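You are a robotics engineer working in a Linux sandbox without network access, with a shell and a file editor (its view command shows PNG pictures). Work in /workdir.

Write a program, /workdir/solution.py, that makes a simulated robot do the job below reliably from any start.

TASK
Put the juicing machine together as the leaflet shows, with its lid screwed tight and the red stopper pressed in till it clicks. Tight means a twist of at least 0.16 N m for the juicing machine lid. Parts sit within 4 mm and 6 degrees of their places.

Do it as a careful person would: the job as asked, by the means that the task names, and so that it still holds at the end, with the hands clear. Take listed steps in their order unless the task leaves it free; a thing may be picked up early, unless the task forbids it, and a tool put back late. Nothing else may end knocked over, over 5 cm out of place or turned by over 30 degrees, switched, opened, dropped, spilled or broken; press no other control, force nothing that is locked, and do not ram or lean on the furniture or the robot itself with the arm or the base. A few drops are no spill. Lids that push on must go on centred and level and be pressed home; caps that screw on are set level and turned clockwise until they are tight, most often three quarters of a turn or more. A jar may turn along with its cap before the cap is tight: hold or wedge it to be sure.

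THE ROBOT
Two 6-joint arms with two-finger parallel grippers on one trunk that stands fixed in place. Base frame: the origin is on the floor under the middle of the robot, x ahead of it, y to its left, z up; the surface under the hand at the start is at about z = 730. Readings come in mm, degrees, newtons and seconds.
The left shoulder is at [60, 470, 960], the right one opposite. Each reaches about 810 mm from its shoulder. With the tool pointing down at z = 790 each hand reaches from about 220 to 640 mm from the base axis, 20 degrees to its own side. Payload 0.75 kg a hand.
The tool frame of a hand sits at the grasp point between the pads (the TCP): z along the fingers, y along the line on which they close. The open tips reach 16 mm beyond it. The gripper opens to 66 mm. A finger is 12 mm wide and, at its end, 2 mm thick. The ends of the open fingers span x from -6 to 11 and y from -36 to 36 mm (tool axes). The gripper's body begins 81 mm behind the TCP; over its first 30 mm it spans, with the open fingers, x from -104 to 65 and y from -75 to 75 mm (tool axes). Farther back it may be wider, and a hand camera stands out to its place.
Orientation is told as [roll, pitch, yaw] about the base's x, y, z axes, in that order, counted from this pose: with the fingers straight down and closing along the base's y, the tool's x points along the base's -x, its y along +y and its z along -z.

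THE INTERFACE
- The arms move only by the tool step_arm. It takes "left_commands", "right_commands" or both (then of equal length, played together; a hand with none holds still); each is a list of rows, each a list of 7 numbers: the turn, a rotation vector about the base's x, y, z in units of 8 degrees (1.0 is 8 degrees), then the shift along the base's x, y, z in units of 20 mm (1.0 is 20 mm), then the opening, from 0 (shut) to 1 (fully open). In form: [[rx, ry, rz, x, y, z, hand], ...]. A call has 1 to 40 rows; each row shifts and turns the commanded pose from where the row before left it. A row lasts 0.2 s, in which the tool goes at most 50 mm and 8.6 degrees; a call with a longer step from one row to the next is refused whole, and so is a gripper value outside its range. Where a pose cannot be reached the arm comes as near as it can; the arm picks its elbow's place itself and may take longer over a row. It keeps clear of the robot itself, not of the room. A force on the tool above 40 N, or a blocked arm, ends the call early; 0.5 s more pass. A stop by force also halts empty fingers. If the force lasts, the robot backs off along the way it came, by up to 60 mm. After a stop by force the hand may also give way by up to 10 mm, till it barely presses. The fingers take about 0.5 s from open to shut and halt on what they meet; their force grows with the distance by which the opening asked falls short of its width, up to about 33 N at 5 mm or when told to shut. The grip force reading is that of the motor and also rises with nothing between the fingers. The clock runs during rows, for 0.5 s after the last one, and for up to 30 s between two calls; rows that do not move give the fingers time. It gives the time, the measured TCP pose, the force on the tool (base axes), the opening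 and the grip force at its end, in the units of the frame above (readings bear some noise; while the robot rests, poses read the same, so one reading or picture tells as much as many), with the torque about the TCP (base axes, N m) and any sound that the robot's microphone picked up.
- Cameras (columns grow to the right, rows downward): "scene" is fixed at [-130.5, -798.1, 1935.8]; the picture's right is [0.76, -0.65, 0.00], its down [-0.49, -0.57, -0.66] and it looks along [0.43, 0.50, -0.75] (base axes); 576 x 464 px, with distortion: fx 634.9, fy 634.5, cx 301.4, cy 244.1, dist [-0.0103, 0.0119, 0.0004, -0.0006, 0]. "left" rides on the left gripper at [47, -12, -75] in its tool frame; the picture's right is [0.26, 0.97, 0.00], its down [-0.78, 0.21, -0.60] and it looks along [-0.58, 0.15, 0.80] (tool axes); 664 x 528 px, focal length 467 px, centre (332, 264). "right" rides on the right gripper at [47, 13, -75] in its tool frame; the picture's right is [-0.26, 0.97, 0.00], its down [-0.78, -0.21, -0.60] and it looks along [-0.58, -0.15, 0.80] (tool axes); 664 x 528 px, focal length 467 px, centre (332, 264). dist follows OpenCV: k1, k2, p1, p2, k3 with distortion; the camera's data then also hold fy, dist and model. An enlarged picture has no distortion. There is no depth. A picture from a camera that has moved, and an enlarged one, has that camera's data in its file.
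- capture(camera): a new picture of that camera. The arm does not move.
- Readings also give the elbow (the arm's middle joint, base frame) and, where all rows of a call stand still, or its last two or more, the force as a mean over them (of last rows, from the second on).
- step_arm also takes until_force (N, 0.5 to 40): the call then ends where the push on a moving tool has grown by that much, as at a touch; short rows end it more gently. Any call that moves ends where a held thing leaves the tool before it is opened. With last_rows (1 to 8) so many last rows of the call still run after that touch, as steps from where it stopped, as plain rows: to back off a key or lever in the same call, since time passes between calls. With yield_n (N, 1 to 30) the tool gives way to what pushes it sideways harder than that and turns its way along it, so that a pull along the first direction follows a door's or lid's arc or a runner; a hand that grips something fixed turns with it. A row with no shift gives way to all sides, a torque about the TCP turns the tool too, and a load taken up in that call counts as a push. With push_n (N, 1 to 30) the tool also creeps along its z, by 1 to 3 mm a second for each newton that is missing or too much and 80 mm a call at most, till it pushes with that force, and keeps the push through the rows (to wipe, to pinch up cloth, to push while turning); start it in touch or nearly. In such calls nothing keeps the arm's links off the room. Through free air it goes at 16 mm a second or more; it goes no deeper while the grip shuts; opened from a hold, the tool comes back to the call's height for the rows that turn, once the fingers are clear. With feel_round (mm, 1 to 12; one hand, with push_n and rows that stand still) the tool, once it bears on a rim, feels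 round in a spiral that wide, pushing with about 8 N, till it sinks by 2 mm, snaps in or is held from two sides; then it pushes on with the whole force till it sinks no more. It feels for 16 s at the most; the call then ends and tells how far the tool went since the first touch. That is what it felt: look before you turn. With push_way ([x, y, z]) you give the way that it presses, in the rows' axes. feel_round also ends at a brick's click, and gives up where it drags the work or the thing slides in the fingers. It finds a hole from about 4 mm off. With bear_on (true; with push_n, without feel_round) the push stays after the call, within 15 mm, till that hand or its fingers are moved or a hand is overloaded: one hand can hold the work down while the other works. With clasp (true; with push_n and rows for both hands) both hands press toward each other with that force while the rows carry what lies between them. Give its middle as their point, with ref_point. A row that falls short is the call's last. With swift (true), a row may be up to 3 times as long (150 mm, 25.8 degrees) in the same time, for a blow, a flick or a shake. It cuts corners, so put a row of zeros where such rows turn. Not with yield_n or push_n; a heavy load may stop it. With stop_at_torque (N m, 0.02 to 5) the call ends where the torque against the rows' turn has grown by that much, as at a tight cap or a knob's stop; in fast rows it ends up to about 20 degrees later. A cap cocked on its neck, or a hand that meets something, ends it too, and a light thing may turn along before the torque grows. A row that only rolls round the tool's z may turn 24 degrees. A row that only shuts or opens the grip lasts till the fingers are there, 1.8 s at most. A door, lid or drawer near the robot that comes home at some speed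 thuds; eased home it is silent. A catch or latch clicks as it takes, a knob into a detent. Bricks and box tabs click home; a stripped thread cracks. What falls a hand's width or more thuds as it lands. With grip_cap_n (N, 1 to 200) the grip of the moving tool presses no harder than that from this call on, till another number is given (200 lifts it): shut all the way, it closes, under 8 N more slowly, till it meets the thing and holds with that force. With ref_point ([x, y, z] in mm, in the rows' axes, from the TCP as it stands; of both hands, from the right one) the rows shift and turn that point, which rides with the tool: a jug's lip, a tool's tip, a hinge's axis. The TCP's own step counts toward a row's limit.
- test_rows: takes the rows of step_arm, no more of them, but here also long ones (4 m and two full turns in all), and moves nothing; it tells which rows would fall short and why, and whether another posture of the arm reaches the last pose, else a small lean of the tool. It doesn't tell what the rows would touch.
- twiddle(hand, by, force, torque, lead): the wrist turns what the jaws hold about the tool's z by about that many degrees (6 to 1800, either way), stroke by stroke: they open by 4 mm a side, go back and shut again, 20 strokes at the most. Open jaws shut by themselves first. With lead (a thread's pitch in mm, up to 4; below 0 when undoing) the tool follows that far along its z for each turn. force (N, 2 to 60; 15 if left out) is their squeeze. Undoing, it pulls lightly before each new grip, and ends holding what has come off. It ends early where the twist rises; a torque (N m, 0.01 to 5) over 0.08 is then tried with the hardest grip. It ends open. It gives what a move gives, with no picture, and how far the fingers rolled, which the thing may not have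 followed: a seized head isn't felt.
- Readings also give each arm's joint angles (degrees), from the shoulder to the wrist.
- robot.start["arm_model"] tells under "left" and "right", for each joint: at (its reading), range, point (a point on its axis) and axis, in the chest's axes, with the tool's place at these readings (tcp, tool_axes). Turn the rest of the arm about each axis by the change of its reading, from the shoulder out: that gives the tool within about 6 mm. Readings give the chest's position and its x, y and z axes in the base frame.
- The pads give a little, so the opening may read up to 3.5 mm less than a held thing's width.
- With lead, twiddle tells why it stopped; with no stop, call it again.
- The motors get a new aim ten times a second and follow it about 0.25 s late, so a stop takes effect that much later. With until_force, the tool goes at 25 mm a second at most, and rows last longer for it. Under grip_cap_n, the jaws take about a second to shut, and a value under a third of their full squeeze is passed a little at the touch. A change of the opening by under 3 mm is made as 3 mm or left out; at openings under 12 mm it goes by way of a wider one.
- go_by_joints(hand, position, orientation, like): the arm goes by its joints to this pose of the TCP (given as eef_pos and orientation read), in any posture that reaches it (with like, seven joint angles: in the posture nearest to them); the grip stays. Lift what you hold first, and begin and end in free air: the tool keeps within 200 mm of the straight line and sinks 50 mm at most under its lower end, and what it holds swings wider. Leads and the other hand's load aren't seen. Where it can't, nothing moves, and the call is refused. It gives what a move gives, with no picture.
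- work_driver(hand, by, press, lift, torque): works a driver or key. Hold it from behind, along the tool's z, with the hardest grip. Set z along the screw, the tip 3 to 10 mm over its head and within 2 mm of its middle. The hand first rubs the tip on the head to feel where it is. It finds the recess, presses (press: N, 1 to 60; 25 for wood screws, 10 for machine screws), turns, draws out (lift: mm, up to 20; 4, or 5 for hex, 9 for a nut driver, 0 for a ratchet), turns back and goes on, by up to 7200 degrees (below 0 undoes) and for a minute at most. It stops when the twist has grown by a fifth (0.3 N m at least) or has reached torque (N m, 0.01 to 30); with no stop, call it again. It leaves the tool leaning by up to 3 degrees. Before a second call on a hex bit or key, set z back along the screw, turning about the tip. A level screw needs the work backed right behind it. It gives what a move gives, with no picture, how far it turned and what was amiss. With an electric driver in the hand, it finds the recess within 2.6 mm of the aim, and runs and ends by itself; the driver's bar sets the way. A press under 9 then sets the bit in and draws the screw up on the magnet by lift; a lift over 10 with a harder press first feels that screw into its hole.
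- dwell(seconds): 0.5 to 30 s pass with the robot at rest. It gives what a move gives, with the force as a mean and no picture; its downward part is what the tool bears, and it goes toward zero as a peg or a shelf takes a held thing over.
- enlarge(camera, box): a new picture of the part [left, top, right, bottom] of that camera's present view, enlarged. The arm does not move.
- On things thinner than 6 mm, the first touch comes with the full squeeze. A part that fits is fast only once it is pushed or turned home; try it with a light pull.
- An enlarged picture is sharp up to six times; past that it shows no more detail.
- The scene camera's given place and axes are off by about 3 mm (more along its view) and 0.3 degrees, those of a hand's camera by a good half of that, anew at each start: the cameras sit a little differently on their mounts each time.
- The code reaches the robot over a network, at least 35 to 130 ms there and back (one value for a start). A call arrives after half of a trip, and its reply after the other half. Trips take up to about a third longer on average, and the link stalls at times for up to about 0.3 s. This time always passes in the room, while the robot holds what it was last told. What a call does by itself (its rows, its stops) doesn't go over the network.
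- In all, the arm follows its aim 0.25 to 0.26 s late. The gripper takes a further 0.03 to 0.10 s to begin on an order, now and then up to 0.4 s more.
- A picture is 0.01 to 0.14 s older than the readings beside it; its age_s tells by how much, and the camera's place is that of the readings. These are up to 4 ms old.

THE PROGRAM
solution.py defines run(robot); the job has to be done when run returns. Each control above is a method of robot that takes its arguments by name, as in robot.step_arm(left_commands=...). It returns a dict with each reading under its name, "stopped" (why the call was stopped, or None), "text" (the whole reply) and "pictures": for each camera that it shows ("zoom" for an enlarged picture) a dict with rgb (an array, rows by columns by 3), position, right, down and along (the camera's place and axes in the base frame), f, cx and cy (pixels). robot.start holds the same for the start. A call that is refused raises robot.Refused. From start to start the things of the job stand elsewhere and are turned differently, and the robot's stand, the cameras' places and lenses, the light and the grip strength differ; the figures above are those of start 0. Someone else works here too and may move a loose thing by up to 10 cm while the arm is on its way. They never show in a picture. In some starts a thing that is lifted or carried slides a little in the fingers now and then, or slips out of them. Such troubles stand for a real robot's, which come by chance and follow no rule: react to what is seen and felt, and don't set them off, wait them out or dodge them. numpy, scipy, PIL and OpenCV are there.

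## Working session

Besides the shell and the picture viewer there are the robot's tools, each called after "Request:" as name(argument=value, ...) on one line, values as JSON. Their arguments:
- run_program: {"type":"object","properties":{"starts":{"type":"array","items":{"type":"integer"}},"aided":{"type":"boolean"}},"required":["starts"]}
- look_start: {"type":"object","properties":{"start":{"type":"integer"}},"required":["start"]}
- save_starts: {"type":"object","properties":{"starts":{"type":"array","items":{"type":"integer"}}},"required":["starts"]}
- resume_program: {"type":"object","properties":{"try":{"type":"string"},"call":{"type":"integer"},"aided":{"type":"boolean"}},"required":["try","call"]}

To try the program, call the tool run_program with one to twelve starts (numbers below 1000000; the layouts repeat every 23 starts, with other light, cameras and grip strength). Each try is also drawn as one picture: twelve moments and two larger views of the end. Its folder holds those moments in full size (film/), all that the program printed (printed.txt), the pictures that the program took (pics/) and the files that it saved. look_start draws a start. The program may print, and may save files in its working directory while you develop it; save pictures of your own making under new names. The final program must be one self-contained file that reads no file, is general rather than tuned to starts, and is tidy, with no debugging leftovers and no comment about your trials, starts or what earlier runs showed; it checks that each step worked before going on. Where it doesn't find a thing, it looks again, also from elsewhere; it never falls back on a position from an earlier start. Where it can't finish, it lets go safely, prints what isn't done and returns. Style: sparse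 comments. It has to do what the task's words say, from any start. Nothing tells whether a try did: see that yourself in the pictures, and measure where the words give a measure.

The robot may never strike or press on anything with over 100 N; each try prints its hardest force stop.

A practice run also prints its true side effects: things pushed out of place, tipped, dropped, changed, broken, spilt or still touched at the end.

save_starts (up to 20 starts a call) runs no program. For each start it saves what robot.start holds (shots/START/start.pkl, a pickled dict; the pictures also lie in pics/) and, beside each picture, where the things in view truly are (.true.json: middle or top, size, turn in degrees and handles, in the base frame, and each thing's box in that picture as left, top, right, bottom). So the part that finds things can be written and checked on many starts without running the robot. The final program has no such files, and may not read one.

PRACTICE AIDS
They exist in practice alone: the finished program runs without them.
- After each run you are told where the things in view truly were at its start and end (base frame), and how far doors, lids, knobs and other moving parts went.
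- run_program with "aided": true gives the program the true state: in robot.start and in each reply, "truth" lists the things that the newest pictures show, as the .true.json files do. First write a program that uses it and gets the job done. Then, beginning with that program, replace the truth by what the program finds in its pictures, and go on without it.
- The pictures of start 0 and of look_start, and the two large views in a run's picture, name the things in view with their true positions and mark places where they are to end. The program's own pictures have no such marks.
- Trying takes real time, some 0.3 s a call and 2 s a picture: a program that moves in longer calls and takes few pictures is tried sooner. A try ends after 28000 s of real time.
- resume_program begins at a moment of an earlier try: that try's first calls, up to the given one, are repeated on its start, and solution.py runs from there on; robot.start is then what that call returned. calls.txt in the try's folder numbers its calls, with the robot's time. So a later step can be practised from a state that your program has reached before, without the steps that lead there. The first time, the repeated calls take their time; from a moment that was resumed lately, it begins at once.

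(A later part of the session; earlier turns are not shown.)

```bash
cd /workdir && ls . dev runs && wc -l dev/*.py && cat dev/p7_job.py
```

```text
.:
dev
mont.py
pics
runs
shots
solution.py
start0

dev:
L.sh
__pycache__
c1.py
c2.py
c3.py
c4.py
c5.py
c6.py
c7.py
c8.py
c9.py
devlib.py
f0.py
f1.py
f2.py
f3.py
f4.py
g1.py
g2.py
g3.py
harness.py
l1.py
old_p7.txt
p1_geometry.py
p2_shapes.py
p3_vision.py
p4_world.py
p5_motion.py
p6_find.py
p7_job.py
resid.sh
s1.py
t1.py
t2.py
t3.py
t4.py
x0.py

runs:
003_start1
004_start0
005_start11
006_start11
007_start11
007_start15
007_start18
007_start6
008_start17
009_start11
009_start15
009_start18
009_start7
010_start20
011_start0
011_start1
011_start10
011_start11
011_start2
011_start3
011_start4
011_start5
011_start6
011_start7
011_start8
011_start9
012_start0
013_start0
014_start0
014_start5
015_start0
015_start5
016_start3
016_start8
017_start0
017_start5
018_start0
019_start0
020_start0
021_start0
022_start0
023_start0
024_start0
025_start0
026_start0
027_start0
028_start0
029_start0
030_start0
031_start0
032_start0
033_start0
    33 dev/c1.py
    19 dev/c2.py
    20 dev/c3.py
    28 dev/c4.py
    44 dev/c5.py
    36 dev/c6.py
    42 dev/c7.py
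    22 dev/c8.py
    22 dev/c9.py
    28 dev/devlib.py
    33 dev/f0.py
    10 dev/f1.py
    26 dev/f2.py
    15 dev/f3.py
    19 dev/f4.py
    12 dev/g1.py
    14 dev/g2.py
    12 dev/g3.py
    90 dev/harness.py
    29 dev/l1.py
   242 dev/p1_geometry.py
    95 dev/p2_shapes.py
   172 dev/p3_vision.py
   259 dev/p4_world.py
   233 dev/p5_motion.py
   111 dev/p6_find.py
   499 dev/p7_job.py
    17 dev/s1.py
    11 dev/t1.py
    45 dev/t2.py
    29 dev/t3.py
    21 dev/t4.py
    60 dev/x0.py
  2348 total
# ---------------------------------------------------------------- how each part is held and where it goes

class Grip:
    """The finger tips take a part at this radius and height, across this width, opened to this gap.

    The hand leans outward to suit a sloping wall, and may slant about the line on which it closes.
    """

    def __init__(self, radius, height, width, gap, slants=(0, 12, 24), lean=0.0, force=200):
        self.width, self.gap, self.force = width, gap, force
        self.back = about("y", lean) @ UP
        each = np.array(sorted({*slants, *(-slant for slant in slants)}) * 2)
        flips = np.repeat((0, 180), len(each) // 2)
        axes = about("y", lean) @ np.array([[0, 1, 0], [1, 0, 0], [0, 0, -1]]) @ about("z", flips) @ about("y", each)
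        self.poses = frame((radius, 0, height) - 11 * axes[:, :, 2], axes)
        self.cost = ((np.abs(each) - slants[0]) / 30) ** 2


class Seat:
    """The place of a part on the one below it, and the heights above that place that matter on the way in.

    The part clears everything at `top`, is lined up at each of the `gates`, may be let go once it
    is down to `engaged`, and is held no lower than `floor`.
    """

    def __init__(self, below, local, top, gates, engaged, floor=-3):
        self.below, self.local = below, local
        self.top, self.gates, self.engaged, self.floor = top, gates, engaged, floor

    @property
    def pose(self):
        return self.below.pose @ self.local if self.below else self.local

    def offset(self, body):
        """How far the part is from here: sideways, in height and in tilt."""
        gap = body.place - self.pose[:3, 3]
        return norm(gap[:2]), gap[2], tilt_of(inverse(self.pose) @ body.pose)


GRIPS = {"base": Grip(67.2, 151, 5, 26, (0, 15, 25, 35, 45)),
         "beaker": Grip(40.6, 82, 3, 24, lean=3.9), "cup": Grip(40.6, 82, 3, 24, lean=3.9),
         "sieve": Grip(40.7, 27, 10.5, 28), "bowl": Grip(62.6, 69, 3, 24, lean=1.5),
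         "seal": Grip(0, 16, 38, 52, (0, 8, 16), force=4), "cage": Grip(55.4, 59, 5, 22),
         "strainer": Grip(52.8, 67.5, 11, 27, lean=16), "auger": Grip(0, 68, 21.4, 40, (0, 12, 24, 36)),
         "lid": Grip(0, 64, 54, 66, (0, 12, 24, 36)), "hopper": Grip(46, 35, 2.5, 20, (0, 12), lean=42),
         "pusher": Grip(0, 74, 31, 50, (24, 36, 48, 60)), "stopper": Grip(0, 24, 21.8, 42, (45, 60, 75, 90))}
PRESSES = {"seal": Grip(0, 24, 0, 28, (0, 4)), "stopper": Grip(0, 37, 0, 8, (0, 10, 20))}
SEATS = {"beaker": ("base", polar(RING_RADIUS, JUICE_SIDE, PLATE_TOP), 4, [4], 6),
         "cup": ("base", polar(RING_RADIUS, PULP_SIDE, PLATE_TOP), 4, [4], 6),
         "sieve": ("beaker", UP * 68.5, 22, [12], 6),
         "bowl": ("base", UP * DECK, 46, [16], 11),
         "seal": ("base", UP * DECK, 85, [46, 16], 18, 11),
         "cage": ("bowl", UP * 5, 80, [80], 36, 28),
         "strainer": ("bowl", UP * 5, 80, [24], 28, 21),
         "auger": ("base", UP * (DECK + 20), 65, [26], 20),
         "lid": ("bowl", UP * 79, 21, [6], 3),
         "hopper": ("lid", UP * 65, 16, [16], 8),
         "pusher": ("hopper", UP * -32, 76, [50], 25),
         "stopper": ("bowl", polar(SPOUT_RADIUS, JUICE_SIDE, 10), 14, [14], 11)}
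SIDES = {"left": ("lid", "bowl", "hopper", "auger", "pusher"),
         "right": ("sieve", "cage", "strainer", "cup", "beaker", "seal", "stopper")}
TURNS = spun(np.arange(0, 360, 15))
PADS = frame((0, 0, 11))
HOVER = 25.0
LID_TRAVEL, LID_TURN, LID_TORQUE = 5.0, 270.0, 0.38


# ---------------------------------------------------------------- looking

class Eyes:
    """Finds the parts and keeps their estimates fresh."""

    def __init__(self, world, mover):
        self.world, self.mover, self.things = world, mover, world.things

    def view(self, arm, target, size, dips, subject=None, busy=()):
        """Looks at a spot from where the least is in the way; the other hand is about to take the busy poses."""
        world, other = self.world, self.world.other(arm)
        options = np.array([(swing, dip, far) for swing in range(-45, 46, 15) for dip in dips for far in (0, 60, 130)])
        poses = np.array([viewpoint(arm, target, bearing(target - arm.shoulder) + swing, dip, 170 + 2.2 * size + far)
                          for swing, dip, far in options])
        cost = Space(world, arm, gap=FULL_GAP, busy=busy).cost(poses, margin=44) / 2
        cost += (((options - (0, dips[0], 0)) / (45, 25, 90)) ** 2).sum(1)
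        screens = [(body.shape, body.pose) for body in world.known() if body is not subject]
        screens += other.solids(busy[0] if busy else None)
        points = target + [polar(0.7 * size, angle, z * size) for angle in range(0, 360, 45) for z in (-0.6, 0.6)]
        for i in np.argsort(cost)[:25]:
            eye = carry(poses[i], world.cameras[arm.name].local[:3, 3])
            cost[i] += 8 * np.any([shape.hides(pose, eye, points) for shape, pose in screens], axis=0).mean() - 8
            cost[i] += min(length_of(arm.pose, poses[i]) / 60, 1)
        if not np.isfinite(cost.min()):
            raise Failure(f"the {arm.name} hand finds no place to look from")
        if arm.opening < 1:
            self.mover.jaws(arm, FULL_GAP)
        if length_of(arm.pose, poses[cost.argmin()]) > 20:
            self.mover.travel(arm, poses[cost.argmin()])
        return world.look(arm.name)

    def watch(self, arm, body, pose, busy):
        """Sets this hand's camera on the part's coming pose."""
        self.view(arm, carry(pose, body.shape.middle), min(body.shape.size, 75), (28, 15, 42), body, busy)

    def examine(self, body, arms):
        """Looks at a part with these hands' cameras and the fixed one. Returns the best share of it found."""
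        found = [self.world.look(arm.name) for arm in arms]
        found.append(self.world.look("scene", carry(body.pose, body.shape.middle), 2 * body.shape.size + 110))
        return max(each.get(body, 0) for each in found)

    def survey(self):
        world = self.world
        for arm in world.arms.values():
            self.mover.travel(arm, viewpoint(arm, np.array([520, 0, 745]), -45 * arm.side, 42, 520))
        tiles = [View(world, world.shoot("scene", np.array([470, y, 760]), 480), world.cameras["scene"])
                 for y in (330, 0, -330)]
        for name, xs, ys in (("base", (450, 660), (-110, 140)), ("left tray", (450, 600), (220, 490)),
                             ("right tray", (450, 600), (-440, -180))):
            body = self.things[name]
            world.put(body, likeliest(world, body, tiles, xs, ys)[0], np.r_[15, 15, 0.3, 0.002, 0.002, 2 * DEG])
            for tile in tiles:
                world.fit(tile.picture, [body])
            body.vague = False
        for arm in world.arms.values():
            world.look(arm.name)
        for arm in world.arms.values():
            views = (tiles[:2] if arm.name == "left" else tiles[1:]) + self.scan(arm)
            for name in SIDES[arm.name]:
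                self.assume(self.things[name], self.seek(self.things[name], views, arm))

    def scan(self, arm):
        """Views of this hand's half of the table."""
        views = []
        for x, y, heading, dip in ((520, 230, -45, 65), (520, 330, 0, 72), (300, 300, -25, 82)):
            self.mover.travel(arm, viewpoint(arm, np.array([x, y * arm.side, 745]), heading * arm.side, dip, 410))
            self.world.look(arm.name)
            views.append(View(self.world, self.world.picture, self.things[arm.name + " tray"]))
        return views

    def seek(self, body, views, arm):
        return likeliest(self.world, body, views, (200, 730), sorted((30 * arm.side, 620 * arm.side)))[0]

    def assume(self, body, pose):
        """The body rests on the table at about this pose."""
        self.world.put(body, pose, np.zeros(6))
        self.world.loosen(body, np.r_[4, 4, 0.3, 0.002, 0.002, 3 * DEG], frame(pose[:3, 3]))
        if body.name == "stopper":
            self.world.loosen(body, spread(1, 5))

    def inspect(self, arm, body):
        """Finds a loose part anew from near by, as it may have been moved; failing that, all over the table."""
        world = self.world
        for size in (body.shape.size, 100, body.shape.size):
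            middle = carry(body.pose, body.shape.middle)
            body.vague = True
            self.view(arm, middle, max(size, 50), (62, 50, 74), body)
            view = View(world, world.picture, self.things[arm.name + " tray"])
            self.assume(body, likeliest(world, body, [view], *(middle[:2, None] + (-130, 130)))[0])
            if world.look(arm.name).get(body, 0) > 0.35:
                return
            if size == 100:
                self.assume(body, self.seek(body, self.scan(arm), arm))
            else:
                self.assume(body, shifted(body.pose, (middle - carry(body.pose, body.shape.middle)) * (1, 1, 0)))
        raise Failure(f"cannot find the {body.name}")


# ---------------------------------------------------------------- handling

class Hands:
    """Takes parts, sets them down, presses and turns them."""

    def __init__(self, world, mover, eyes):
        self.world, self.mover, self.eyes, self.base = world, mover, eyes, world.things["base"]

    def stations(self, seat, holds):
        """The lowest and the highest tool poses of setting a part on the seat with these holds."""
        return [shifted(seat.pose @ holds, UP * height) for height in (max(seat.floor, 0), seat.top + HOVER)]

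    def backward(self, body, hold):
        """The way along which the fingers leave the part."""
        if body.name == "stopper":
            return UP
        return body.pose[:3, :3] @ about("z", bearing(hold[:3, 3])) @ GRIPS[body.name].back

    def choose(self, arm, body, seat):
        """The best hold for taking the part to the seat, and the tool's pose there."""
        grip = GRIPS[body.name]
        space = Space(self.world, arm, [body, self.world.other(arm)], grip.gap)
        turns = TURNS[:, None] @ spun(bearing(body.pose[2, :3]) + 90 if body.name == "stopper" else 0)
        holds = turns @ grip.poses
        taking = body.pose @ holds
        backs = np.array([[self.backward(body, hold) for hold in row] for row in holds])
        take = space.cost(taking, shifted(taking, 50 * backs)) + grip.cost + 0.3 * self.world.rng.random(holds.shape[:2])
        if body.name == "stopper":
            take[np.abs(taking[..., 2, 1]) > 0.1] = np.inf
        total = take[:, None] + space.cost(*self.stations(seat, holds))
        if body.name in KEYED:
            total[~np.eye(len(turns), dtype=bool)] = np.inf
        i, j, k = np.unravel_index(total.argmin(), total.shape)
        return holds[i, k], seat.pose @ holds[j, k], total.min()

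    def approach(self, arm, body, hold, gap, back, clear):
        """Brings the fingers to the hold from this far back, where they are clear, looking twice on the way."""
        world, mover = self.world, self.mover
        mover.travel(arm, shifted(body.pose @ hold, back * (clear + 35)))
        world.loosen(body, np.r_[1, 1, 0, 0, 0, 0], frame(body.local[:3, 3]))
        if self.eyes.examine(body, [arm]) < SEEN:
            raise Failure(f"the {body.name} is not where it was")
        mover.jaws(arm, gap)
        mover.reach(arm, shifted(body.pose @ hold, back * clear), 2.0)
        if self.eyes.examine(body, [arm]) < SEEN:
            raise Failure(f"the {body.name} is not where it was")
        mover.reach(arm, body.pose @ hold, 1.2, speed=50)

    def pick(self, arm, body, hold):
        world, mover, grip = self.world, self.mover, GRIPS[body.name]
        clear = 26 if body.name == "stopper" else max(body.shape.height - hold[2, 3], -5) + 22
        self.approach(arm, body, hold, grip.gap, self.backward(body, hold), clear)
        mover.jaws(arm, 0, grip_cap_n=grip.force)
        if not max(grip.width - 4.5, 0.3) < arm.gap < grip.width + 4:
            raise Failure(f"the fingers missed the {body.name}")
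        world.attach(body, arm)
        arm.load = body
        mover.check(arm, mover.straight(arm, shifted(arm.pose, UP * 30), 50))
        self.check_hold(arm, 1.5, [arm])

    def holding(self, arm):
        return arm.load is not None and arm.gap > max(GRIPS[arm.load.name].width - 6, 0.3)

    def check_hold(self, arm, slip, arms):
        """Finds out how the part now lies in the fingers."""
        for doubt in (slip, 4):
            self.world.loosen(arm.load, spread(doubt, 2 * doubt), PADS)
            if self.holding(arm) and self.eyes.examine(arm.load, arms) >= SEEN:
                return
        raise Failure(f"lost hold or sight of the {arm.load.name}")

    def goal(self, arm, seat, planned, height, aside=0):
        """The tool pose, near the planned one, that holds the load this high above the seat."""
        pose, local = shifted(seat.pose, UP * height + aside), arm.load.local
        if arm.load.name not in KEYED:
            axes = pose[:3, :3].T @ planned[:3, :3] @ local[:3, :3]
            pose = pose @ spun(np.arctan2(axes[1, 0] - axes[0, 1], axes[0, 0] + axes[1, 1]) / DEG)
        return pose @ inverse(local)

    def sink(self, arm, seat, planned, floor, aside):
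        """Lowers the load in short steps, till it bears on something or is down to this height."""
        aim = height = seat.offset(arm.load)[1]
        while height > floor + 2 and height - aim < 4.5 and aim > floor - 4:
            aim = min(aim, height) - 3
            reply = self.mover.nudge(arm, self.goal(arm, seat, planned, aim, aside), arm.load.place, touching=True)
            height = seat.offset(arm.load)[1]
            if reply["stopped"]:
                break
        self.mover.relax(arm)

    def lower(self, arm, seat, planned):
        """Takes the load through the seat's gates; where it catches, it is raised and tried a little to one side."""
        mover, body = self.mover, arm.load
        cameras = [arm, self.world.other(arm)] if seat.below else [arm]
        mover.travel(arm, self.goal(arm, seat, planned, seat.top + HOVER))
        self.check_hold(arm, 1.5, cameras)
        if seat.top > seat.gates[0] + 5:
            mover.reach(arm, self.goal(arm, seat, planned, seat.top + 8), 2.0, body.place, 40)
        tried = []
        while len(tried) < 14:
            gate = max([gate for gate in seat.gates if gate < seat.offset(body)[1] + 4] + seat.gates[-1:])
            aside = polar(0.6 * np.sqrt(tried.count(gate)), 137.5 * len(tried))
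            tried.append(gate)
            mover.reach(arm, self.goal(arm, seat, planned, gate + 7, aside), 1.5, body.place, 40)
            self.check_hold(arm, 0.5, cameras)
            mover.reach(arm, self.goal(arm, seat, planned, gate + 4, aside), 0.7, body.place, 40)
            self.sink(arm, seat, planned, max([g + 7 for g in seat.gates if g < gate] + [seat.floor]), aside)
            self.check_hold(arm, 1, cameras)
            if seat.offset(body)[1] < seat.engaged:
                return
        raise Failure(f"the {body.name} does not go in")

    def release(self, arm):
        """Opens the fingers and draws them off the part."""
        body, mover = arm.load, self.mover
        back = self.backward(body, inverse(body.local))
        self.world.attach(body, None)
        arm.load = None
        mover.jaws(arm, GRIPS[body.name].gap, grip_cap_n=200)
        mover.straight(arm, shifted(arm.pose, back * 30), 50)

    def free_spot(self, arm, body):
        """A seat on the table, away from everything, where this hand works well."""
        spots = grid((260, 561), sorted((150 * arm.side, 481 * arm.side)), 15.0).astype(float)
        spots[:, 2] = floor_under(self.world, spots)
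        points = np.concatenate([carry(other.pose, other.shape.skin(SKIN_STEP))
                                 for other in self.world.known() if other is not body])
        room = cKDTree(points[points[:, 2] > TRAY + 2, :2]).query(spots[:, :2])[0] - max(body.shape.radius, 25)
        cost = (np.maximum(45 - room, 0) / 8) ** 2 + (np.linalg.norm((spots - (410, 330 * arm.side, 0))[:, :2], axis=1) / 100) ** 2
        spot = spots[cost.argmin()]
        pose = frame(spot, about("z", bearing(body.pose[:3, 0])))
        if body.name == "stopper":
            pose = frame(spot, about("z", bearing(arm.shoulder - spot))) @ LYING
        return Seat(None, pose, 5, [2], 8)

    def set_aside(self, arm):
        """Sets the load down on the table."""
        body = arm.load
        seat = self.free_spot(arm, body)
        if body.name in KEYED:
            seats = [Seat(None, seat.pose @ turn, 5, [2], 8) for turn in TURNS]
            holds, poses = inverse(body.local), np.array([seat.pose for seat in seats])
        else:
            seats, holds, poses = [seat] * len(TURNS), TURNS @ inverse(body.local), seat.pose
        best = Space(self.world, arm, [body]).cost(poses @ holds, shifted(poses @ holds, UP * 30)).argmin()
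        self.lower(arm, seats[best], (poses @ holds)[best])
        self.release(arm)
        self.eyes.assume(body, frame(np.r_[body.place[:2], seat.pose[2, 3]], seats[best].pose[:3, :3]))

    def press(self, arm, body, seat):
        """Pushes the part straight down with the finger tips, ever harder. Returns what was heard."""
        world, mover, grip = self.world, self.mover, PRESSES[body.name]
        holds = TURNS[:, None] @ grip.poses
        poses = seat.pose @ holds
        space = Space(world, arm, [body, world.other(arm)], grip.gap)
        cost = space.cost(poses, shifted(poses, UP * 60)) + 10 * grip.cost
        cost += np.linalg.norm(poses[..., :3, 0] - arm.pose[:3, 0], axis=-1) / 2
        hold = holds.reshape(-1, 4, 4)[cost.argmin()]
        if not np.isfinite(cost.min()):
            raise Failure(f"no way to press the {body.name}")
        raised = max(seat.offset(body)[1], 0) + 6
        if length_of(arm.pose, shifted(seat.pose @ hold, UP * (raised + 20))) > 25:
            mover.travel(arm, shifted(seat.pose @ hold, UP * (raised + 20)))
        self.eyes.examine(body, [arm, world.other(arm)])
        mover.jaws(arm, grip.gap)
        mover.reach(arm, shifted(seat.pose @ hold, UP * raised), 1.0, speed=40)
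        heard = ""
        for push in np.arange(3, 30, 1.5):
            home = seat.pose @ hold
            reply = mover.strain(arm, shifted(home, UP * (arm.place[2] - home[2, 3] - 1)), -push * UP, 2)
            heard += str(reply.get("sound", ""))
            if reply["stopped"] or "click" in heard or arm.force[2] > 32:
                break
        mover.relax(arm)
        mover.straight(arm, shifted(arm.pose, UP * 35), 50)
        return heard

    def screw(self, arm, lid):
        """Turns the lid clockwise by its chute. Returns how far it went before it was tight."""
        world, mover, turned = self.world, self.mover, 0.0
        upright = frame(carry(lid.pose, (0, 0, 62)), DOWN_POSE)
        hold = inverse(lid.pose) @ upright @ spun(-155 - (arm.joints(upright) - arm.offsets)[5])
        self.eyes.watch(world.other(arm), lid, lid.pose, [lid.pose @ hold @ spun(angle) for angle in (0, 90, 180, 270)])
        self.approach(arm, lid, hold, FULL_GAP, UP, 42)
        for force in (24, 24, 200, 200):
            mover.jaws(arm, 0, grip_cap_n=force)
            mover.strain(arm, arm.pose, -3 * UP)
            start, torque = arm.joints(arm.read)[5], 0.0
            while arm.joints(arm.read)[5] < 150 and torque < LID_TORQUE:
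                left = min(int((160 - arm.joints(arm.read)[5]) / 6), 40)
                if mover.roll(arm, 6, left, stop_at_torque=0.25)["stopped"]:
                    for _ in range(10):
                        torque = mover.roll(arm, 2, 1)[arm.name + "_ft_torque"][2]
                        if torque >= LID_TORQUE or arm.joints(arm.read)[5] > 160:
                            break
            turned += arm.joints(arm.read)[5] - start
            mover.relax(arm)
            mover.jaws(arm, FULL_GAP, grip_cap_n=200)
            if torque >= LID_TORQUE:
                mover.straight(arm, shifted(arm.pose, UP * 55), 50)
                return turned
            mover.straight(arm, shifted(arm.pose, UP * 45), 50)
            mover.roll(arm, -8, int((arm.joints(arm.read)[5] + 155) / 8), 0)
            mover.reach(arm, shifted(lid.pose @ hold, -UP * 2), 1.2, speed=50)
        raise Failure("the lid does not get tight")


# ---------------------------------------------------------------- the job

class Job:
    def __init__(self, robot):
        self.world = World(robot)
        self.mover = Mover(self.world)
        self.eyes = Eyes(self.world, self.mover)
        self.hands = Hands(self.world, self.mover, self.eyes)
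        self.things, self.arms, self.base = self.world.things, self.world.arms, self.world.things["base"]
        self.seats = {name: Seat(self.things[below], frame(point), *heights)
                      for name, (below, point, *heights) in SEATS.items()}

    def nearest_arm(self):
        return min(self.arms.values(), key=lambda arm: norm(arm.shoulder - self.base.place))

    def pull_base(self):
        """Draws the base nearer by its collar, since the hands cannot point down where it stands."""
        world, mover, base, grip = self.world, self.mover, self.base, GRIPS["base"]
        arm = self.nearest_arm()
        other = world.other(arm)
        holds = spun(180) @ grip.poses
        space = Space(world, arm, [base, other], grip.gap)
        ends = [pose @ holds for pose in (base.pose, frame((375, *base.place[1:]), base.pose[:3, :3]))]
        best = (2 * grip.cost + sum(space.cost(poses, shifted(poses, UP * 40)) for poses in ends)).argmin()
        hold = holds[best]
        self.eyes.view(other, np.array([(base.place[0] + 330) / 2, base.place[1], TABLE + 100]), 90, (32, 45), base,
                       [poses[best] for poses in ends])
        self.hands.approach(arm, base, hold, grip.gap, UP, 26)
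        mover.jaws(arm, 0)
        height, drag, stalls = arm.place[2], 10.0, 0
        for _ in range(30):
            step = self.next_pull()
            if norm(step) < 6:
                break
            # The waist is weak, so a base that sticks is rocked along the arm's own line.
            step = step + (stalls > 0) * (-1) ** stalls * 14 * unit((arm.shoulder - arm.place) * (1, 1, 0))
            steer = np.clip(-bearing(base.pose[:3, 0]), -4, 4)
            before = arm.place
            aim = frame(np.r_[(before + step)[:2], height], about("z", steer) @ (base.pose @ hold)[:3, :3])
            mover.strain(arm, aim, drag * unit(step) + 8 * UP)
            moved = (arm.place - before) * (1, 1, 0)
            stalls = stalls + 1 if moved @ step < 0.25 * norm(step) ** 2 else 0
            drag = np.clip(norm(arm.force[:2]), 8, 25)
            base.local = shifted(base.pose, moved)
            world.loosen(base, np.r_[3, 3, 0, 0, 0, 2 * DEG])
            world.look("scene", base.place + UP * 60, 400)
            world.look(other.name)
        mover.relax(arm)
        mover.jaws(arm, grip.gap)
        mover.straight(arm, shifted(arm.pose, UP * 50))
        world.loosen(base, np.r_[2, 2, 0, 0, 0, 1 * DEG])
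        self.eyes.examine(base, [other])

    def next_pull(self):
        """The next step toward where both arms can best work on the base, with its plate clear of everything."""
        others = np.concatenate([carry(body.pose, body.shape.skin(SKIN_STEP))
                                 for body in self.world.known() if body is not self.base])
        tree, rim = cKDTree(others[:, :2]), carry(self.base.pose, self.base.shape.solids[0].skin(10.0))
        options = []
        for slant in np.arange(-0.6, 0.61, 0.1):
            steps = np.arange(0, 300, 5)[:, None] * unit((-1, slant, 0))
            clear = tree.query((rim + steps[:, None])[..., :2], distance_upper_bound=25)[0].min(1)
            clear = np.minimum.accumulate(np.r_[25, clear[1:] + max(20 - clear[0], 0) * 0.8 ** np.arange(1, 60)])
            places = self.base.place + steps
            left, right = (np.linalg.norm((places - arm.shoulder)[:, :2], axis=1) for arm in self.arms.values())
            excess = [(20 - clear) / 4, (np.minimum(left, right) - 525) / 6, (right - 580) / 12, (left - 620) / 12,
                      (378 - places[:, 0]) / 8]
            cost = (np.maximum(excess, 0) ** 2).sum(0) + (steps[:, 1] / 60) ** 2
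            options.append((cost.min(), steps[cost.argmin()]))
        step = min(options, key=lambda option: option[0])[1]
        return step * min(22 / max(norm(step), 1), 1)

    def arm_for(self, body):
        return self.arms["left" if body.name in SIDES["left"] else "right"]

    def bring(self, body):
        """Takes the part from where it is to its seat."""
        hands, arm, seat = self.hands, self.arm_for(body), self.seats[body.name]
        if body.parent is None:
            self.eyes.inspect(arm, body)
        hold, planned, cost = hands.choose(arm, body, seat)
        if cost > 30:
            hold, _, cost = hands.choose(arm, body, hands.free_spot(arm, body))
            if not np.isfinite(cost):
                raise Failure(f"no way to hold the {body.name}")
            hands.pick(arm, body, hold)
            hands.set_aside(arm)
            self.eyes.inspect(arm, body)
            hold, planned, cost = hands.choose(arm, body, seat)
        if not np.isfinite(cost):
            raise Failure(f"no way to bring the {body.name} to its place")
        busy = [shifted(planned, UP * height) for height in (seat.gates[-1], seat.floor, seat.top + HOVER)]
        self.eyes.watch(self.world.other(arm), body, shifted(seat.pose, UP * seat.gates[-1]), busy + [body.pose @ hold])
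        hands.pick(arm, body, hold)
        hands.lower(arm, seat, planned)
        hands.release(arm)
        self.world.attach(body, self.base)

    def locate(self, body, drop):
        """Finds the part on the machine, where it may have sunk by as much as this."""
        world, seat = self.world, self.seats[body.name]
        world.loosen(seat.below, np.r_[0.5, 0.5, 0, 0, 0, DEG * (seat.below is not self.base)])
        start = body.pose
        for pose, doubt in ((shifted(start, -UP * drop), spread(1.5, 2)), (start, spread(3, 4))):
            world.put(body, pose, doubt, self.base)
            if self.eyes.examine(body, self.arms.values()) > 0.3:
                return
        body.parent, body.local = None, start
        raise Failure(f"cannot see the {body.name} on the machine")

    def seated(self, body):
        aside, height, tilt = self.seats[body.name].offset(body)
        return body.parent is self.base and aside < 3.5 and height < 2.5 and tilt < 2.5

    def install(self, name):
        body, seat = self.things[name], self.seats[name]
        self.bring(body)
        self.locate(body, 0 if name in PRESSES else seat.offset(body)[1])
        if name in PRESSES:
            self.hands.press(self.arm_for(body), body, seat)
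            self.locate(body, seat.offset(body)[1])
        if name == "lid":
            self.hands.screw(self.nearest_arm(), body)
            self.world.loosen(self.things["bowl"], np.r_[1, 1, 0, 0, 0, 3 * DEG])
            self.locate(body, LID_TRAVEL)
        if not self.seated(body):
            raise Failure(f"the {name} is not seated")
```

```bash
cd /workdir && cat dev/p5_motion.py && cat solution.py && cat dev/harness.py
```

```text
# ---------------------------------------------------------------- moving

CAMERA = Shape([Hull(box((30, 65), (-25, 25), (-100, -65)))])
LEAFLET = Shape([Hull(box((205, 210), (-260, 220), (0, 260)))])
SKIN_STEP = 5.0
STIFFNESS = np.array([1170, 2400, 3700, 1100, 3000, 170])  # N mm for each degree that a joint lags


class Failure(Exception):
    """A step did not work out."""


def length_of(start, end):
    twist = twist_between(start, end)
    return max(norm(twist[:3]), norm(twist[3:]) / DEG * 5)


def beyond(across, above):
    """The distance from a block, given how far a point lies past its side and past its top."""
    return np.hypot(np.maximum(across, 0), np.maximum(above, 0)) + np.minimum(np.maximum(across, above), 0)


class Space:
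    """The room as one arm has to mind it, with its jaws at some gap and with some load."""

    def __init__(self, world, arm, ignore=(), gap=None, busy=()):
        self.arm, other = arm, world.other(arm)
        fine = [(body.shape, body.pose) for body in world.known() if body not in ignore and body.parent is not arm]
        coarse = [] if other in ignore else other.solids() + [solid for pose in busy for solid in other.solids(pose)]
        tray = world.things["left tray"]
        if tray.local is not None:
            coarse.append((LEAFLET, tray.pose))
        self.tree = cKDTree(np.concatenate([carry(pose, shape.skin(SKIN_STEP)) for shape, pose in fine]
                                           + [carry(pose, shape.skin(14.0)) for shape, pose in coarse]),
                            balanced_tree=False, compact_nodes=False)
        gap = arm.gap if gap is None else gap
        self.hand = np.concatenate([shape.skin(7.0) + (0, side * gap / 2, 0) for side, shape in FINGERS.items()]
                                   + [PALM.skin(11.0), CAMERA.skin(11.0)])
        if arm.load and arm.load not in ignore:
            self.hand = np.r_[self.hand, carry(arm.load.local, arm.load.shape.skin(8.0))]

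    def clearance(self, joints, enough=30.0):
        frames = self.arm.chain(np.atleast_2d(joints))
        points = np.concatenate([skin @ pose[:, :3, :3].transpose(0, 2, 1) + pose[:, None, :3, 3]
                                 for skin, pose in ((self.hand, frames[5]), (LINK.skin(25.0), frames[3]))], 1)
        distance = self.tree.query(points, distance_upper_bound=enough)[0]
        x, y, z = np.moveaxis(points, 2, 0)
        stand, pedestal = beyond(x - 177, z - 837), beyond(np.hypot(x - 60, np.abs(y) - 470) - 120, z - 880)
        return np.minimum(np.min([distance, z - TABLE + 5, stand, pedestal], axis=(0, 2)), enough)

    def cost(self, *stations, margin=16.0):
        """How awkward each way of working is, given the tool poses that it takes; infinite if it cannot be done."""
        slack = np.min([self.arm.slack(poses) for poses in stations], axis=0)
        cost = np.where(slack > 2, (np.maximum(14 - slack, 0) / 5) ** 2, np.inf)
        fit = np.isfinite(cost)
        if fit.any():
            clear = np.min([self.clearance(self.arm.joints(poses[fit]), margin) for poses in stations], axis=0)
            cost[fit] += np.where(clear > margin - 14, ((margin - clear) / 5) ** 2, np.inf)
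        return cost

    def swept(self, start, end):
        count = int((np.abs(end - start) * (10, 10, 8, 3, 4, 2.2)).max() / 18) + 2
        return np.linspace(start, end, count)

    def way_out(self, joints, margin):
        """Joint angles that lead straight out of a tight spot, as far as that helps."""
        arm, pose = self.arm, self.arm.chain(joints)[5]
        best = self.clearance(joints, margin)[0], joints[None]
        for way in (UP, -pose[:3, 2], unit(UP + 0.4 * unit((arm.shoulder - pose[:3, 3]) * (1, 1, 0)))):
            if best[0] >= margin:
                break
            poses = shifted(pose, np.arange(0, 170, 12)[:, None] * way)
            path = arm.joints(poses)
            clear = self.clearance(path, margin)
            usable = np.cumprod((clear > clear[0] - 2) & (arm.slack(poses) > min(arm.slack(pose) - 1, 1)))
            last = (clear * usable).argmax()
            if clear[last] > best[0] + 1:
                best = clear[last], path[:last + 1]
        return best[1]

    def route(self, start, end, rng, margin=18.0):
        """Joint angles from start to end along which everything keeps clear."""
        arm = self.arm
        leaving, entering = self.way_out(start, margin), self.way_out(end, margin)
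        start, end = leaving[-1], entering[-1]
        ends = self.clearance([start, end], margin)
        between = arm.chain(start + rng.choice([0, 0, 0.25, 0.5, 0.75, 1, 1], (90, 1)) * (end - start))[5]
        back = between[:, :3, 3] - arm.shoulder
        back = -back / np.linalg.norm(back, axis=1)[:, None] * (1, 1, 0) * rng.random((90, 1)) ** 2 * 220
        detours = arm.joints(shifted(between, back + UP * rng.random((90, 1)) ** 1.5 * 260))
        detours = np.clip(detours - arm.offsets, *JOINT_RANGE.T) + arm.offsets
        nodes = np.r_[[start, end], detours[self.clearance(detours, margin) >= margin]]
        cost = np.linalg.norm((nodes[:, None] - nodes) * (3, 3, 2, 1, 1, 0.7), axis=2) + 8
        passed = {}
        for _ in range(250):
            before = dijkstra(cost, indices=1, return_predecessors=True)[1]
            if before[0] < 0:
                break
            path = [0]
            while path[-1] != 1:
                path.append(before[path[-1]])
            for i, j in zip(path, path[1:]):
                if (i, j) not in passed:
                    sweep = self.swept(nodes[i], nodes[j])
                    steps = np.arange(len(sweep))
                    needed = np.minimum(ends[0] - 1.5 + 2 * steps if i == 0 else margin,
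                                        ends[1] - 1.5 + 2 * steps[::-1] if j == 1 else margin)
                    passed[i, j] = (self.clearance(sweep, margin) >= np.minimum(needed, margin)).all()
                if not passed[i, j]:
                    cost[i, j] = cost[j, i] = 0
                    break
            else:
                legs = [self.swept(nodes[i], nodes[j])[1:] for i, j in zip(path, path[1:])]
                return np.concatenate([leaving[1:], *legs, entering[-2::-1]])
        raise Failure(f"no free way for the {arm.name} hand")


class Mover:
    """Moves the hands to true poses."""

    def __init__(self, world):
        self.world, self.robot = world, world.robot

    def play(self, arm, rows, **options):
        for first in range(0, len(rows), 40):
            reply = self.robot.step_arm(**{arm.name + "_commands": rows[first:first + 40]}, **options)
            self.world.note(reply)
            if reply["stopped"]:
                break
        return reply

    def command(self, arm, aims, rest=1, **options):
        """Sends the joints' aims, one a row, and notes how far the joints end up behind the last one."""
        poses = arm.chain(np.r_[[arm.joints(arm.read) + arm.lag], aims])[5]
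        steps = [twist_between(*pair) for pair in zip(poses, poses[1:])] + [np.zeros(6)] * rest
        reply = self.play(arm, [[*(step[3:] / DEG / 8).tolist(), *(step[:3] / 20).tolist(), arm.opening]
                                for step in steps], **options)
        arm.lag = np.zeros(6) if reply["stopped"] else aims[-1] - arm.joints(arm.read)
        return reply

    def drive(self, arm, path, touching=False, **options):
        """Goes through these joint readings, aiming each joint ahead by what its friction holds back."""
        now, lag, aims = arm.joints(arm.read), arm.lag, []
        for joints in path:
            wrist = arm.chain(joints)[4][:2, 3] - arm.shoulder[:2]
            band = np.array([0.1, 0.3 + 0.001 * norm(wrist), 0.25, 0.18, 0.2, 0.1])
            lag, now = np.clip(lag + 6 * (joints - now), -band, band), joints
            aims.append(now + lag)
        reply = self.command(arm, aims, **options)
        if not touching:
            arm.lag = np.clip(arm.lag, -band, band)
        return reply

    def strain(self, arm, pose, force, rows=4):
        """Aims beyond the pose by as much as it takes to exert this force there."""
        now = arm.joints(arm.read)
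        lag = arm.joints(arm.reading_for(pose)) - now + force @ arm.jacobian()[:3] / DEG / STIFFNESS
        lag[0] = np.clip(lag[0], -6.5, 6.5)
        rows = max(rows, int(np.abs(lag - arm.lag).max() / 1.5) + 1)
        return self.command(arm, now + np.linspace(arm.lag, lag, rows + 1)[1:])

    def follow(self, arm, poses, speed, **options):
        """Leads the hand through the poses, gently at both ends; speed is in mm a second."""
        path = [arm.read] + [arm.reading_for(pose) for pose in poses]
        marks = np.cumsum([0] + [length_of(a, b) + 1e-6 for a, b in zip(path, path[1:])])
        count = int(marks[-1] / (0.2 * speed)) + 1
        if count > 2:
            count += 2
        pace = np.minimum(np.minimum(np.arange(count), np.arange(count)[::-1]) + 1, 3)
        joints = []
        for place in np.interp(np.cumsum(pace) / pace.sum() * marks[-1], marks, np.arange(len(path))):
            i = min(int(place), len(path) - 2)
            joints.append(arm.joints(twisted(path[i], twist_between(path[i], path[i + 1]) * (place - i))))
        return self.drive(arm, joints, **options)

    def straight(self, arm, pose, speed=80.0, **options):
        count = int(length_of(arm.pose, pose) / 25) + 1
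        twist = twist_between(arm.pose, pose)
        return self.follow(arm, [twisted(arm.pose, twist * (i + 1) / count) for i in range(count)], speed, **options)

    def nudge(self, arm, pose, point, rows=1, **options):
        """A short move that gets one point right, and spares the large joints small steps as they stick."""
        weigh = lever(point - arm.place) / spread(0.2, 0.7)[:, None]
        rates, miss = weigh @ arm.jacobian(), weigh @ twist_between(arm.pose, pose)
        moving = np.abs(np.linalg.solve(rates, miss)) >= (0.15, 0.7, 0, 0, 0, 0)
        change = np.linalg.lstsq(rates * moving, miss, rcond=1e-6)[0]
        return self.drive(arm, [arm.joints(arm.read) + change * (i + 1) / rows for i in range(rows)], **options)

    def reach(self, arm, pose, within=1.0, point=None, speed=80.0):
        """Goes straight to the pose, and corrects what the soft joints leave over."""
        local = np.zeros(3) if point is None else carry(inverse(arm.pose), point)
        if length_of(arm.pose, pose) > 15:
            self.check(arm, self.straight(arm, pose, speed))
        for _ in range(4):
            turn_left = norm(twist_between(arm.pose, pose)[3:]) / DEG
            if norm((carry(pose, local) - carry(arm.pose, local)) * (1, 1, 0.5)) < within and turn_left < 1 + within / 2:
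                break
            self.check(arm, self.nudge(arm, pose, carry(arm.pose, local)))
        if norm(arm.place - pose[:3, 3]) > 7:
            raise Failure(f"the {arm.name} hand falls short")

    def travel(self, arm, pose, ignore=()):
        space = Space(self.world, arm, ignore)
        joints = space.route(arm.joints(arm.pose), arm.joints(pose), self.world.rng)
        self.check(arm, self.follow(arm, list(arm.chain(joints)[5]), 130.0 if arm.load else 170.0))

    def check(self, arm, reply):
        if reply["stopped"]:
            raise Failure(f"the {arm.name} arm was {reply['stopped']}")

    def relax(self, arm):
        """Takes back whatever push the arm exerts, so that it does not spring when let free."""
        self.strain(arm, arm.pose, np.zeros(3), 2)

    def roll(self, arm, step, count, lead=5.0 / 270, **options):
        """Turns the upright hand clockwise by some steps; it sinks by the lead for each degree."""
        row = [0, 0, -step / 8, 0, 0, -step * lead / 20, arm.opening]
        before = arm.chain(arm.joints(arm.read) + arm.lag)[5]
        reply = self.play(arm, [row] * count + [[0] * 6 + [arm.opening]], **options)
        aim = twisted(before, count * np.r_[0, 0, -step * lead, 0, 0, -step * DEG])
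        arm.lag = np.zeros(6) if reply["stopped"] else wrapped(arm.joints(aim) - arm.joints(arm.read))
        return reply

    def jaws(self, arm, gap, **options):
        arm.opening = float(np.clip(gap / FULL_GAP, 0, 1))
        return self.play(arm, [[0] * 6 + [arm.opening]] * 2, **options)


def viewpoint(arm, target, heading, dip, distance):
    """The tool pose from which the hand's camera sees the target between the open fingers."""
    axes = about("z", heading) @ about("y", dip - 60) @ DOWN_POSE
    sight = axes @ unit((-0.5, 0.13 * arm.side, 0.866))
    return frame(target - distance * sight - axes @ (47, -12 * arm.side, -75), axes)
import sys; sys.path.insert(0,'/workdir/dev')
from harness import *
import harness
def run(robot):
    job=begin(robot,'/workdir/runs/029_start0/ck_end.pkl')
    def go():
        job.install('stopper')
    guarded(go,job)
"""dev only: wraps the robot, logs calls, truth and pictures"""
import sys; sys.path.insert(0,'/workdir/dev')
import devlib,traceback,json
from devlib import *
class Spy:
    def __init__(s,robot):
        s.robot=robot; s.start=robot.start; s.Refused=robot.Refused; s.calls=[]; s.truth={}; s.t=0; s.take(robot.start); s.last={}; s.n0=0
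    def take(s,r):
        s.fresh={NAMES[t['name']]:t for t in r.get('truth',[]) if t['name'] in NAMES}; s.truth.update(s.fresh); s.t=r.get('time',s.t)
    def __getattr__(s,k):
        def f(**a):
            r=getattr(s.robot,k)(**a); s.take(r)
            if 'left_eef_pos' in r: s.last={q:v for q,v in r.items() if q not in('pictures','truth')}
            s.calls.append((k,a,{q:v for q,v in r.items() if q not in('pictures','truth','arm_model')}))
            s.pics=r.get('pictures')
            extra=[l for l in r['text'].split('\n') if not l.startswith(('left_','right_','left joints','right joints','chest','time','stops so far','stopped in'))] if k not in('capture','enlarge') else []
            if r.get('stopped') or extra: P('   !!',k,r.get('stopped'),extra)
            return r
        return f
LOG=None; SPY=None
def P(*a): print('%4.0f #%d'%(SPY.t,SPY.n0+len(SPY.calls)),*a,file=LOG,flush=True)
def wrap(cls,name,before=None,after=None):
    if not hasattr(cls,name): return
    f=getattr(cls,name)
    def g(s,*a,**k):
        if before: before(s,*a,**k)
        r=f(s,*a,**k)
        if after: after(s,r,*a,**k)
        return r
    setattr(cls,name,g)
def true_off(n):
    T=SPY.truth
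    if n not in T or 'base' not in T: return ''
    t=T[n]; B=true_pose(T['base']); c=carry(inverse(B),t['centre'])
    return 'true%s in base %s z %s tilt %s yaw %.0f'%('' if n in SPY.fresh else '(old)',c[:2].round(1),np.array(t['foot_top_z'])-730,t['tilt'],wrapped(t['yaw']-T['base']['yaw']))
def instrument():
    def look_after(w,found,name,*a,**k):
        P('    look',name,' '.join('%s%s%.0f'%(b.name[:5].replace(' ',''),'?' if b.vague else ':',100*v) for b,v in found.items()) or 'NONE')
        if SAVE:
            pic=w.picture; e,_=w.edges(pic,w.known()); cv2.imwrite('o%04d.jpg'%(SPY.n0+len(SPY.calls)),draw(pic,e) if len(e.points) else pic.rgb[...,::-1])
    wrap(World,'look',after=look_after)
    def reach_after(m,r,arm,pose,within=1,point=None,*a,**k):
        t=twist_between(arm.pose,pose); P('   reach',arm.name,t[:3].round(1),(t[3:]/DEG).round(1))
    wrap(Mover,'reach',after=reach_after)
    def nudge_after(m,r,arm,pose,point,*a,**k):
        if k.get('touching'): t=twist_between(arm.pose,pose); P('   nudge',arm.name,'z %.1f'%(arm.place[2]-730),t[:3].round(1),(t[3:]/DEG).round(1),arm.force)
    wrap(Mover,'nudge',after=nudge_after)
    wrap(Mover,'jaws',after=lambda m,r,arm,gap,**k:P('   jaws',gap,'->',arm.gap,r[arm.name+'_grasp_force']))
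    def exam_after(e,r,body,*a,**k):
        j=JOB; p=inverse(j.base.pose)@body.pose; arm=body.parent if isinstance(body.parent,Arm) else None
        s='%.2f in base %s'%(r,carry(p,body.shape.middle)[:2].round(1))+' z %.1f'%p[2,3]
        if body.name in j.seats and j.seats[body.name].offset(body)[0]<60: s+=' off %.1f z %.1f tilt %.1f'%j.seats[body.name].offset(body)
        P('  held' if arm else '  free',body.name,s,*(('F',arm.force) if arm else ()),'|',true_off(body.name))
    wrap(Eyes,'examine',after=exam_after)
    wrap(Hands,'choose',after=lambda j,r,arm,body,*a,**k:P(' choose',body.name,'cost %.1f'%r[2],'z at pick',(body.pose@r[0])[:3,2],'put',r[1][:3,2],r[1][:3,3].round()))
    def strain_after(m,r,arm,pose,force,*a,**k):
        if force[2]<0: P('   strain',force[2],'z %.1f'%(arm.place[2]-730),twist_between(arm.pose,pose)[:2].round(1),arm.force)
    wrap(Mover,'strain',after=strain_after)
    wrap(Mover,'roll',after=lambda m,r,arm,*a,**k:P('   roll',a,'j6 %.0f'%arm.joints(arm.read)[5],'z %.1f'%(arm.place[2]-730),r[arm.name+'_ft_torque'][2],arm.force))
    wrap(Job,'next_pull',after=lambda j,r,*a:P('  pull',r,'base',j.base.place.round(1),'%.1f'%bearing(j.base.pose[:,0]),'true',true_pose(SPY.truth['base'])[:2,3].round() if 'base' in SPY.truth else '',SPY.truth.get('base',{}).get('yaw',-90)+90,[a.force for a in j.arms.values()]))
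    for cls,ns in ((Job,('pull_base','install','recover','locate','finish')),(Eyes,('survey','inspect','watch','scan')),(Hands,('approach','pick','lower','release','press','screw','set_aside'))):
        for n in ns: wrap(cls,n,before=lambda j,*a,n=n,**k:P(('' if n in('survey','pull_base','install') else ' ')+n.upper(),*[getattr(x,'name',x) for x in a if isinstance(x,(str,Body,Arm,Exception))]))
def checkpoint(job,tag):
    w=job.world; keep=w.robot,job.mover.robot,w.lenses,getattr(w,'picture',None); w.robot=job.mover.robot=w.picture=None
    pickle.dump((SPY.n0+len(SPY.calls),job),open('ck_%s.pkl'%tag,'wb')); w.robot,job.mover.robot,w.lenses,w.picture=keep
    P('CHECKPOINT',tag)
SAVE=True
def begin(robot,resume=None):
    global LOG,SPY,JOB
    LOG=open('log.txt','w'); SPY=Spy(robot); instrument()
    if 'pictures' in robot.start and robot.start['time']==0: JOB=Job(SPY); return JOB
    SPY.n0,old=pickle.load(open(resume,'rb')); JOB=rebuild(old,SPY)
    return JOB
def rebuild(old,robot):
    w=old.world; w.robot=robot
    for n,b in w.things.items(): b.shape=SHAPES['tray' if 'tray' in n else n]
    keep=devlib.World; devlib.World=lambda r:w
    job=Job(robot); devlib.World=keep
    for k in ('done',):
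        if hasattr(old,k): setattr(job,k,getattr(old,k))
    return job
def finish():
    pickle.dump(SPY.calls,open('calls.pkl','wb')); P('cpu %.0f'%time.process_time())
def T(*names): P('  TRUTH',*['%s: %s;'%(n,true_off(n)) for n in names])
def guarded(f,job=None):
    try: f()
    except Exception as e:
        tb=traceback.extract_tb(e.__traceback__); P('EXC',type(e).__name__,e,' < '.join('%s:%d'%(t.name,t.lineno) for t in tb[::-1] if 'harness' not in t.filename)); print(type(e).__name__,e)
    if job: checkpoint(job,'end')
    finish()
```

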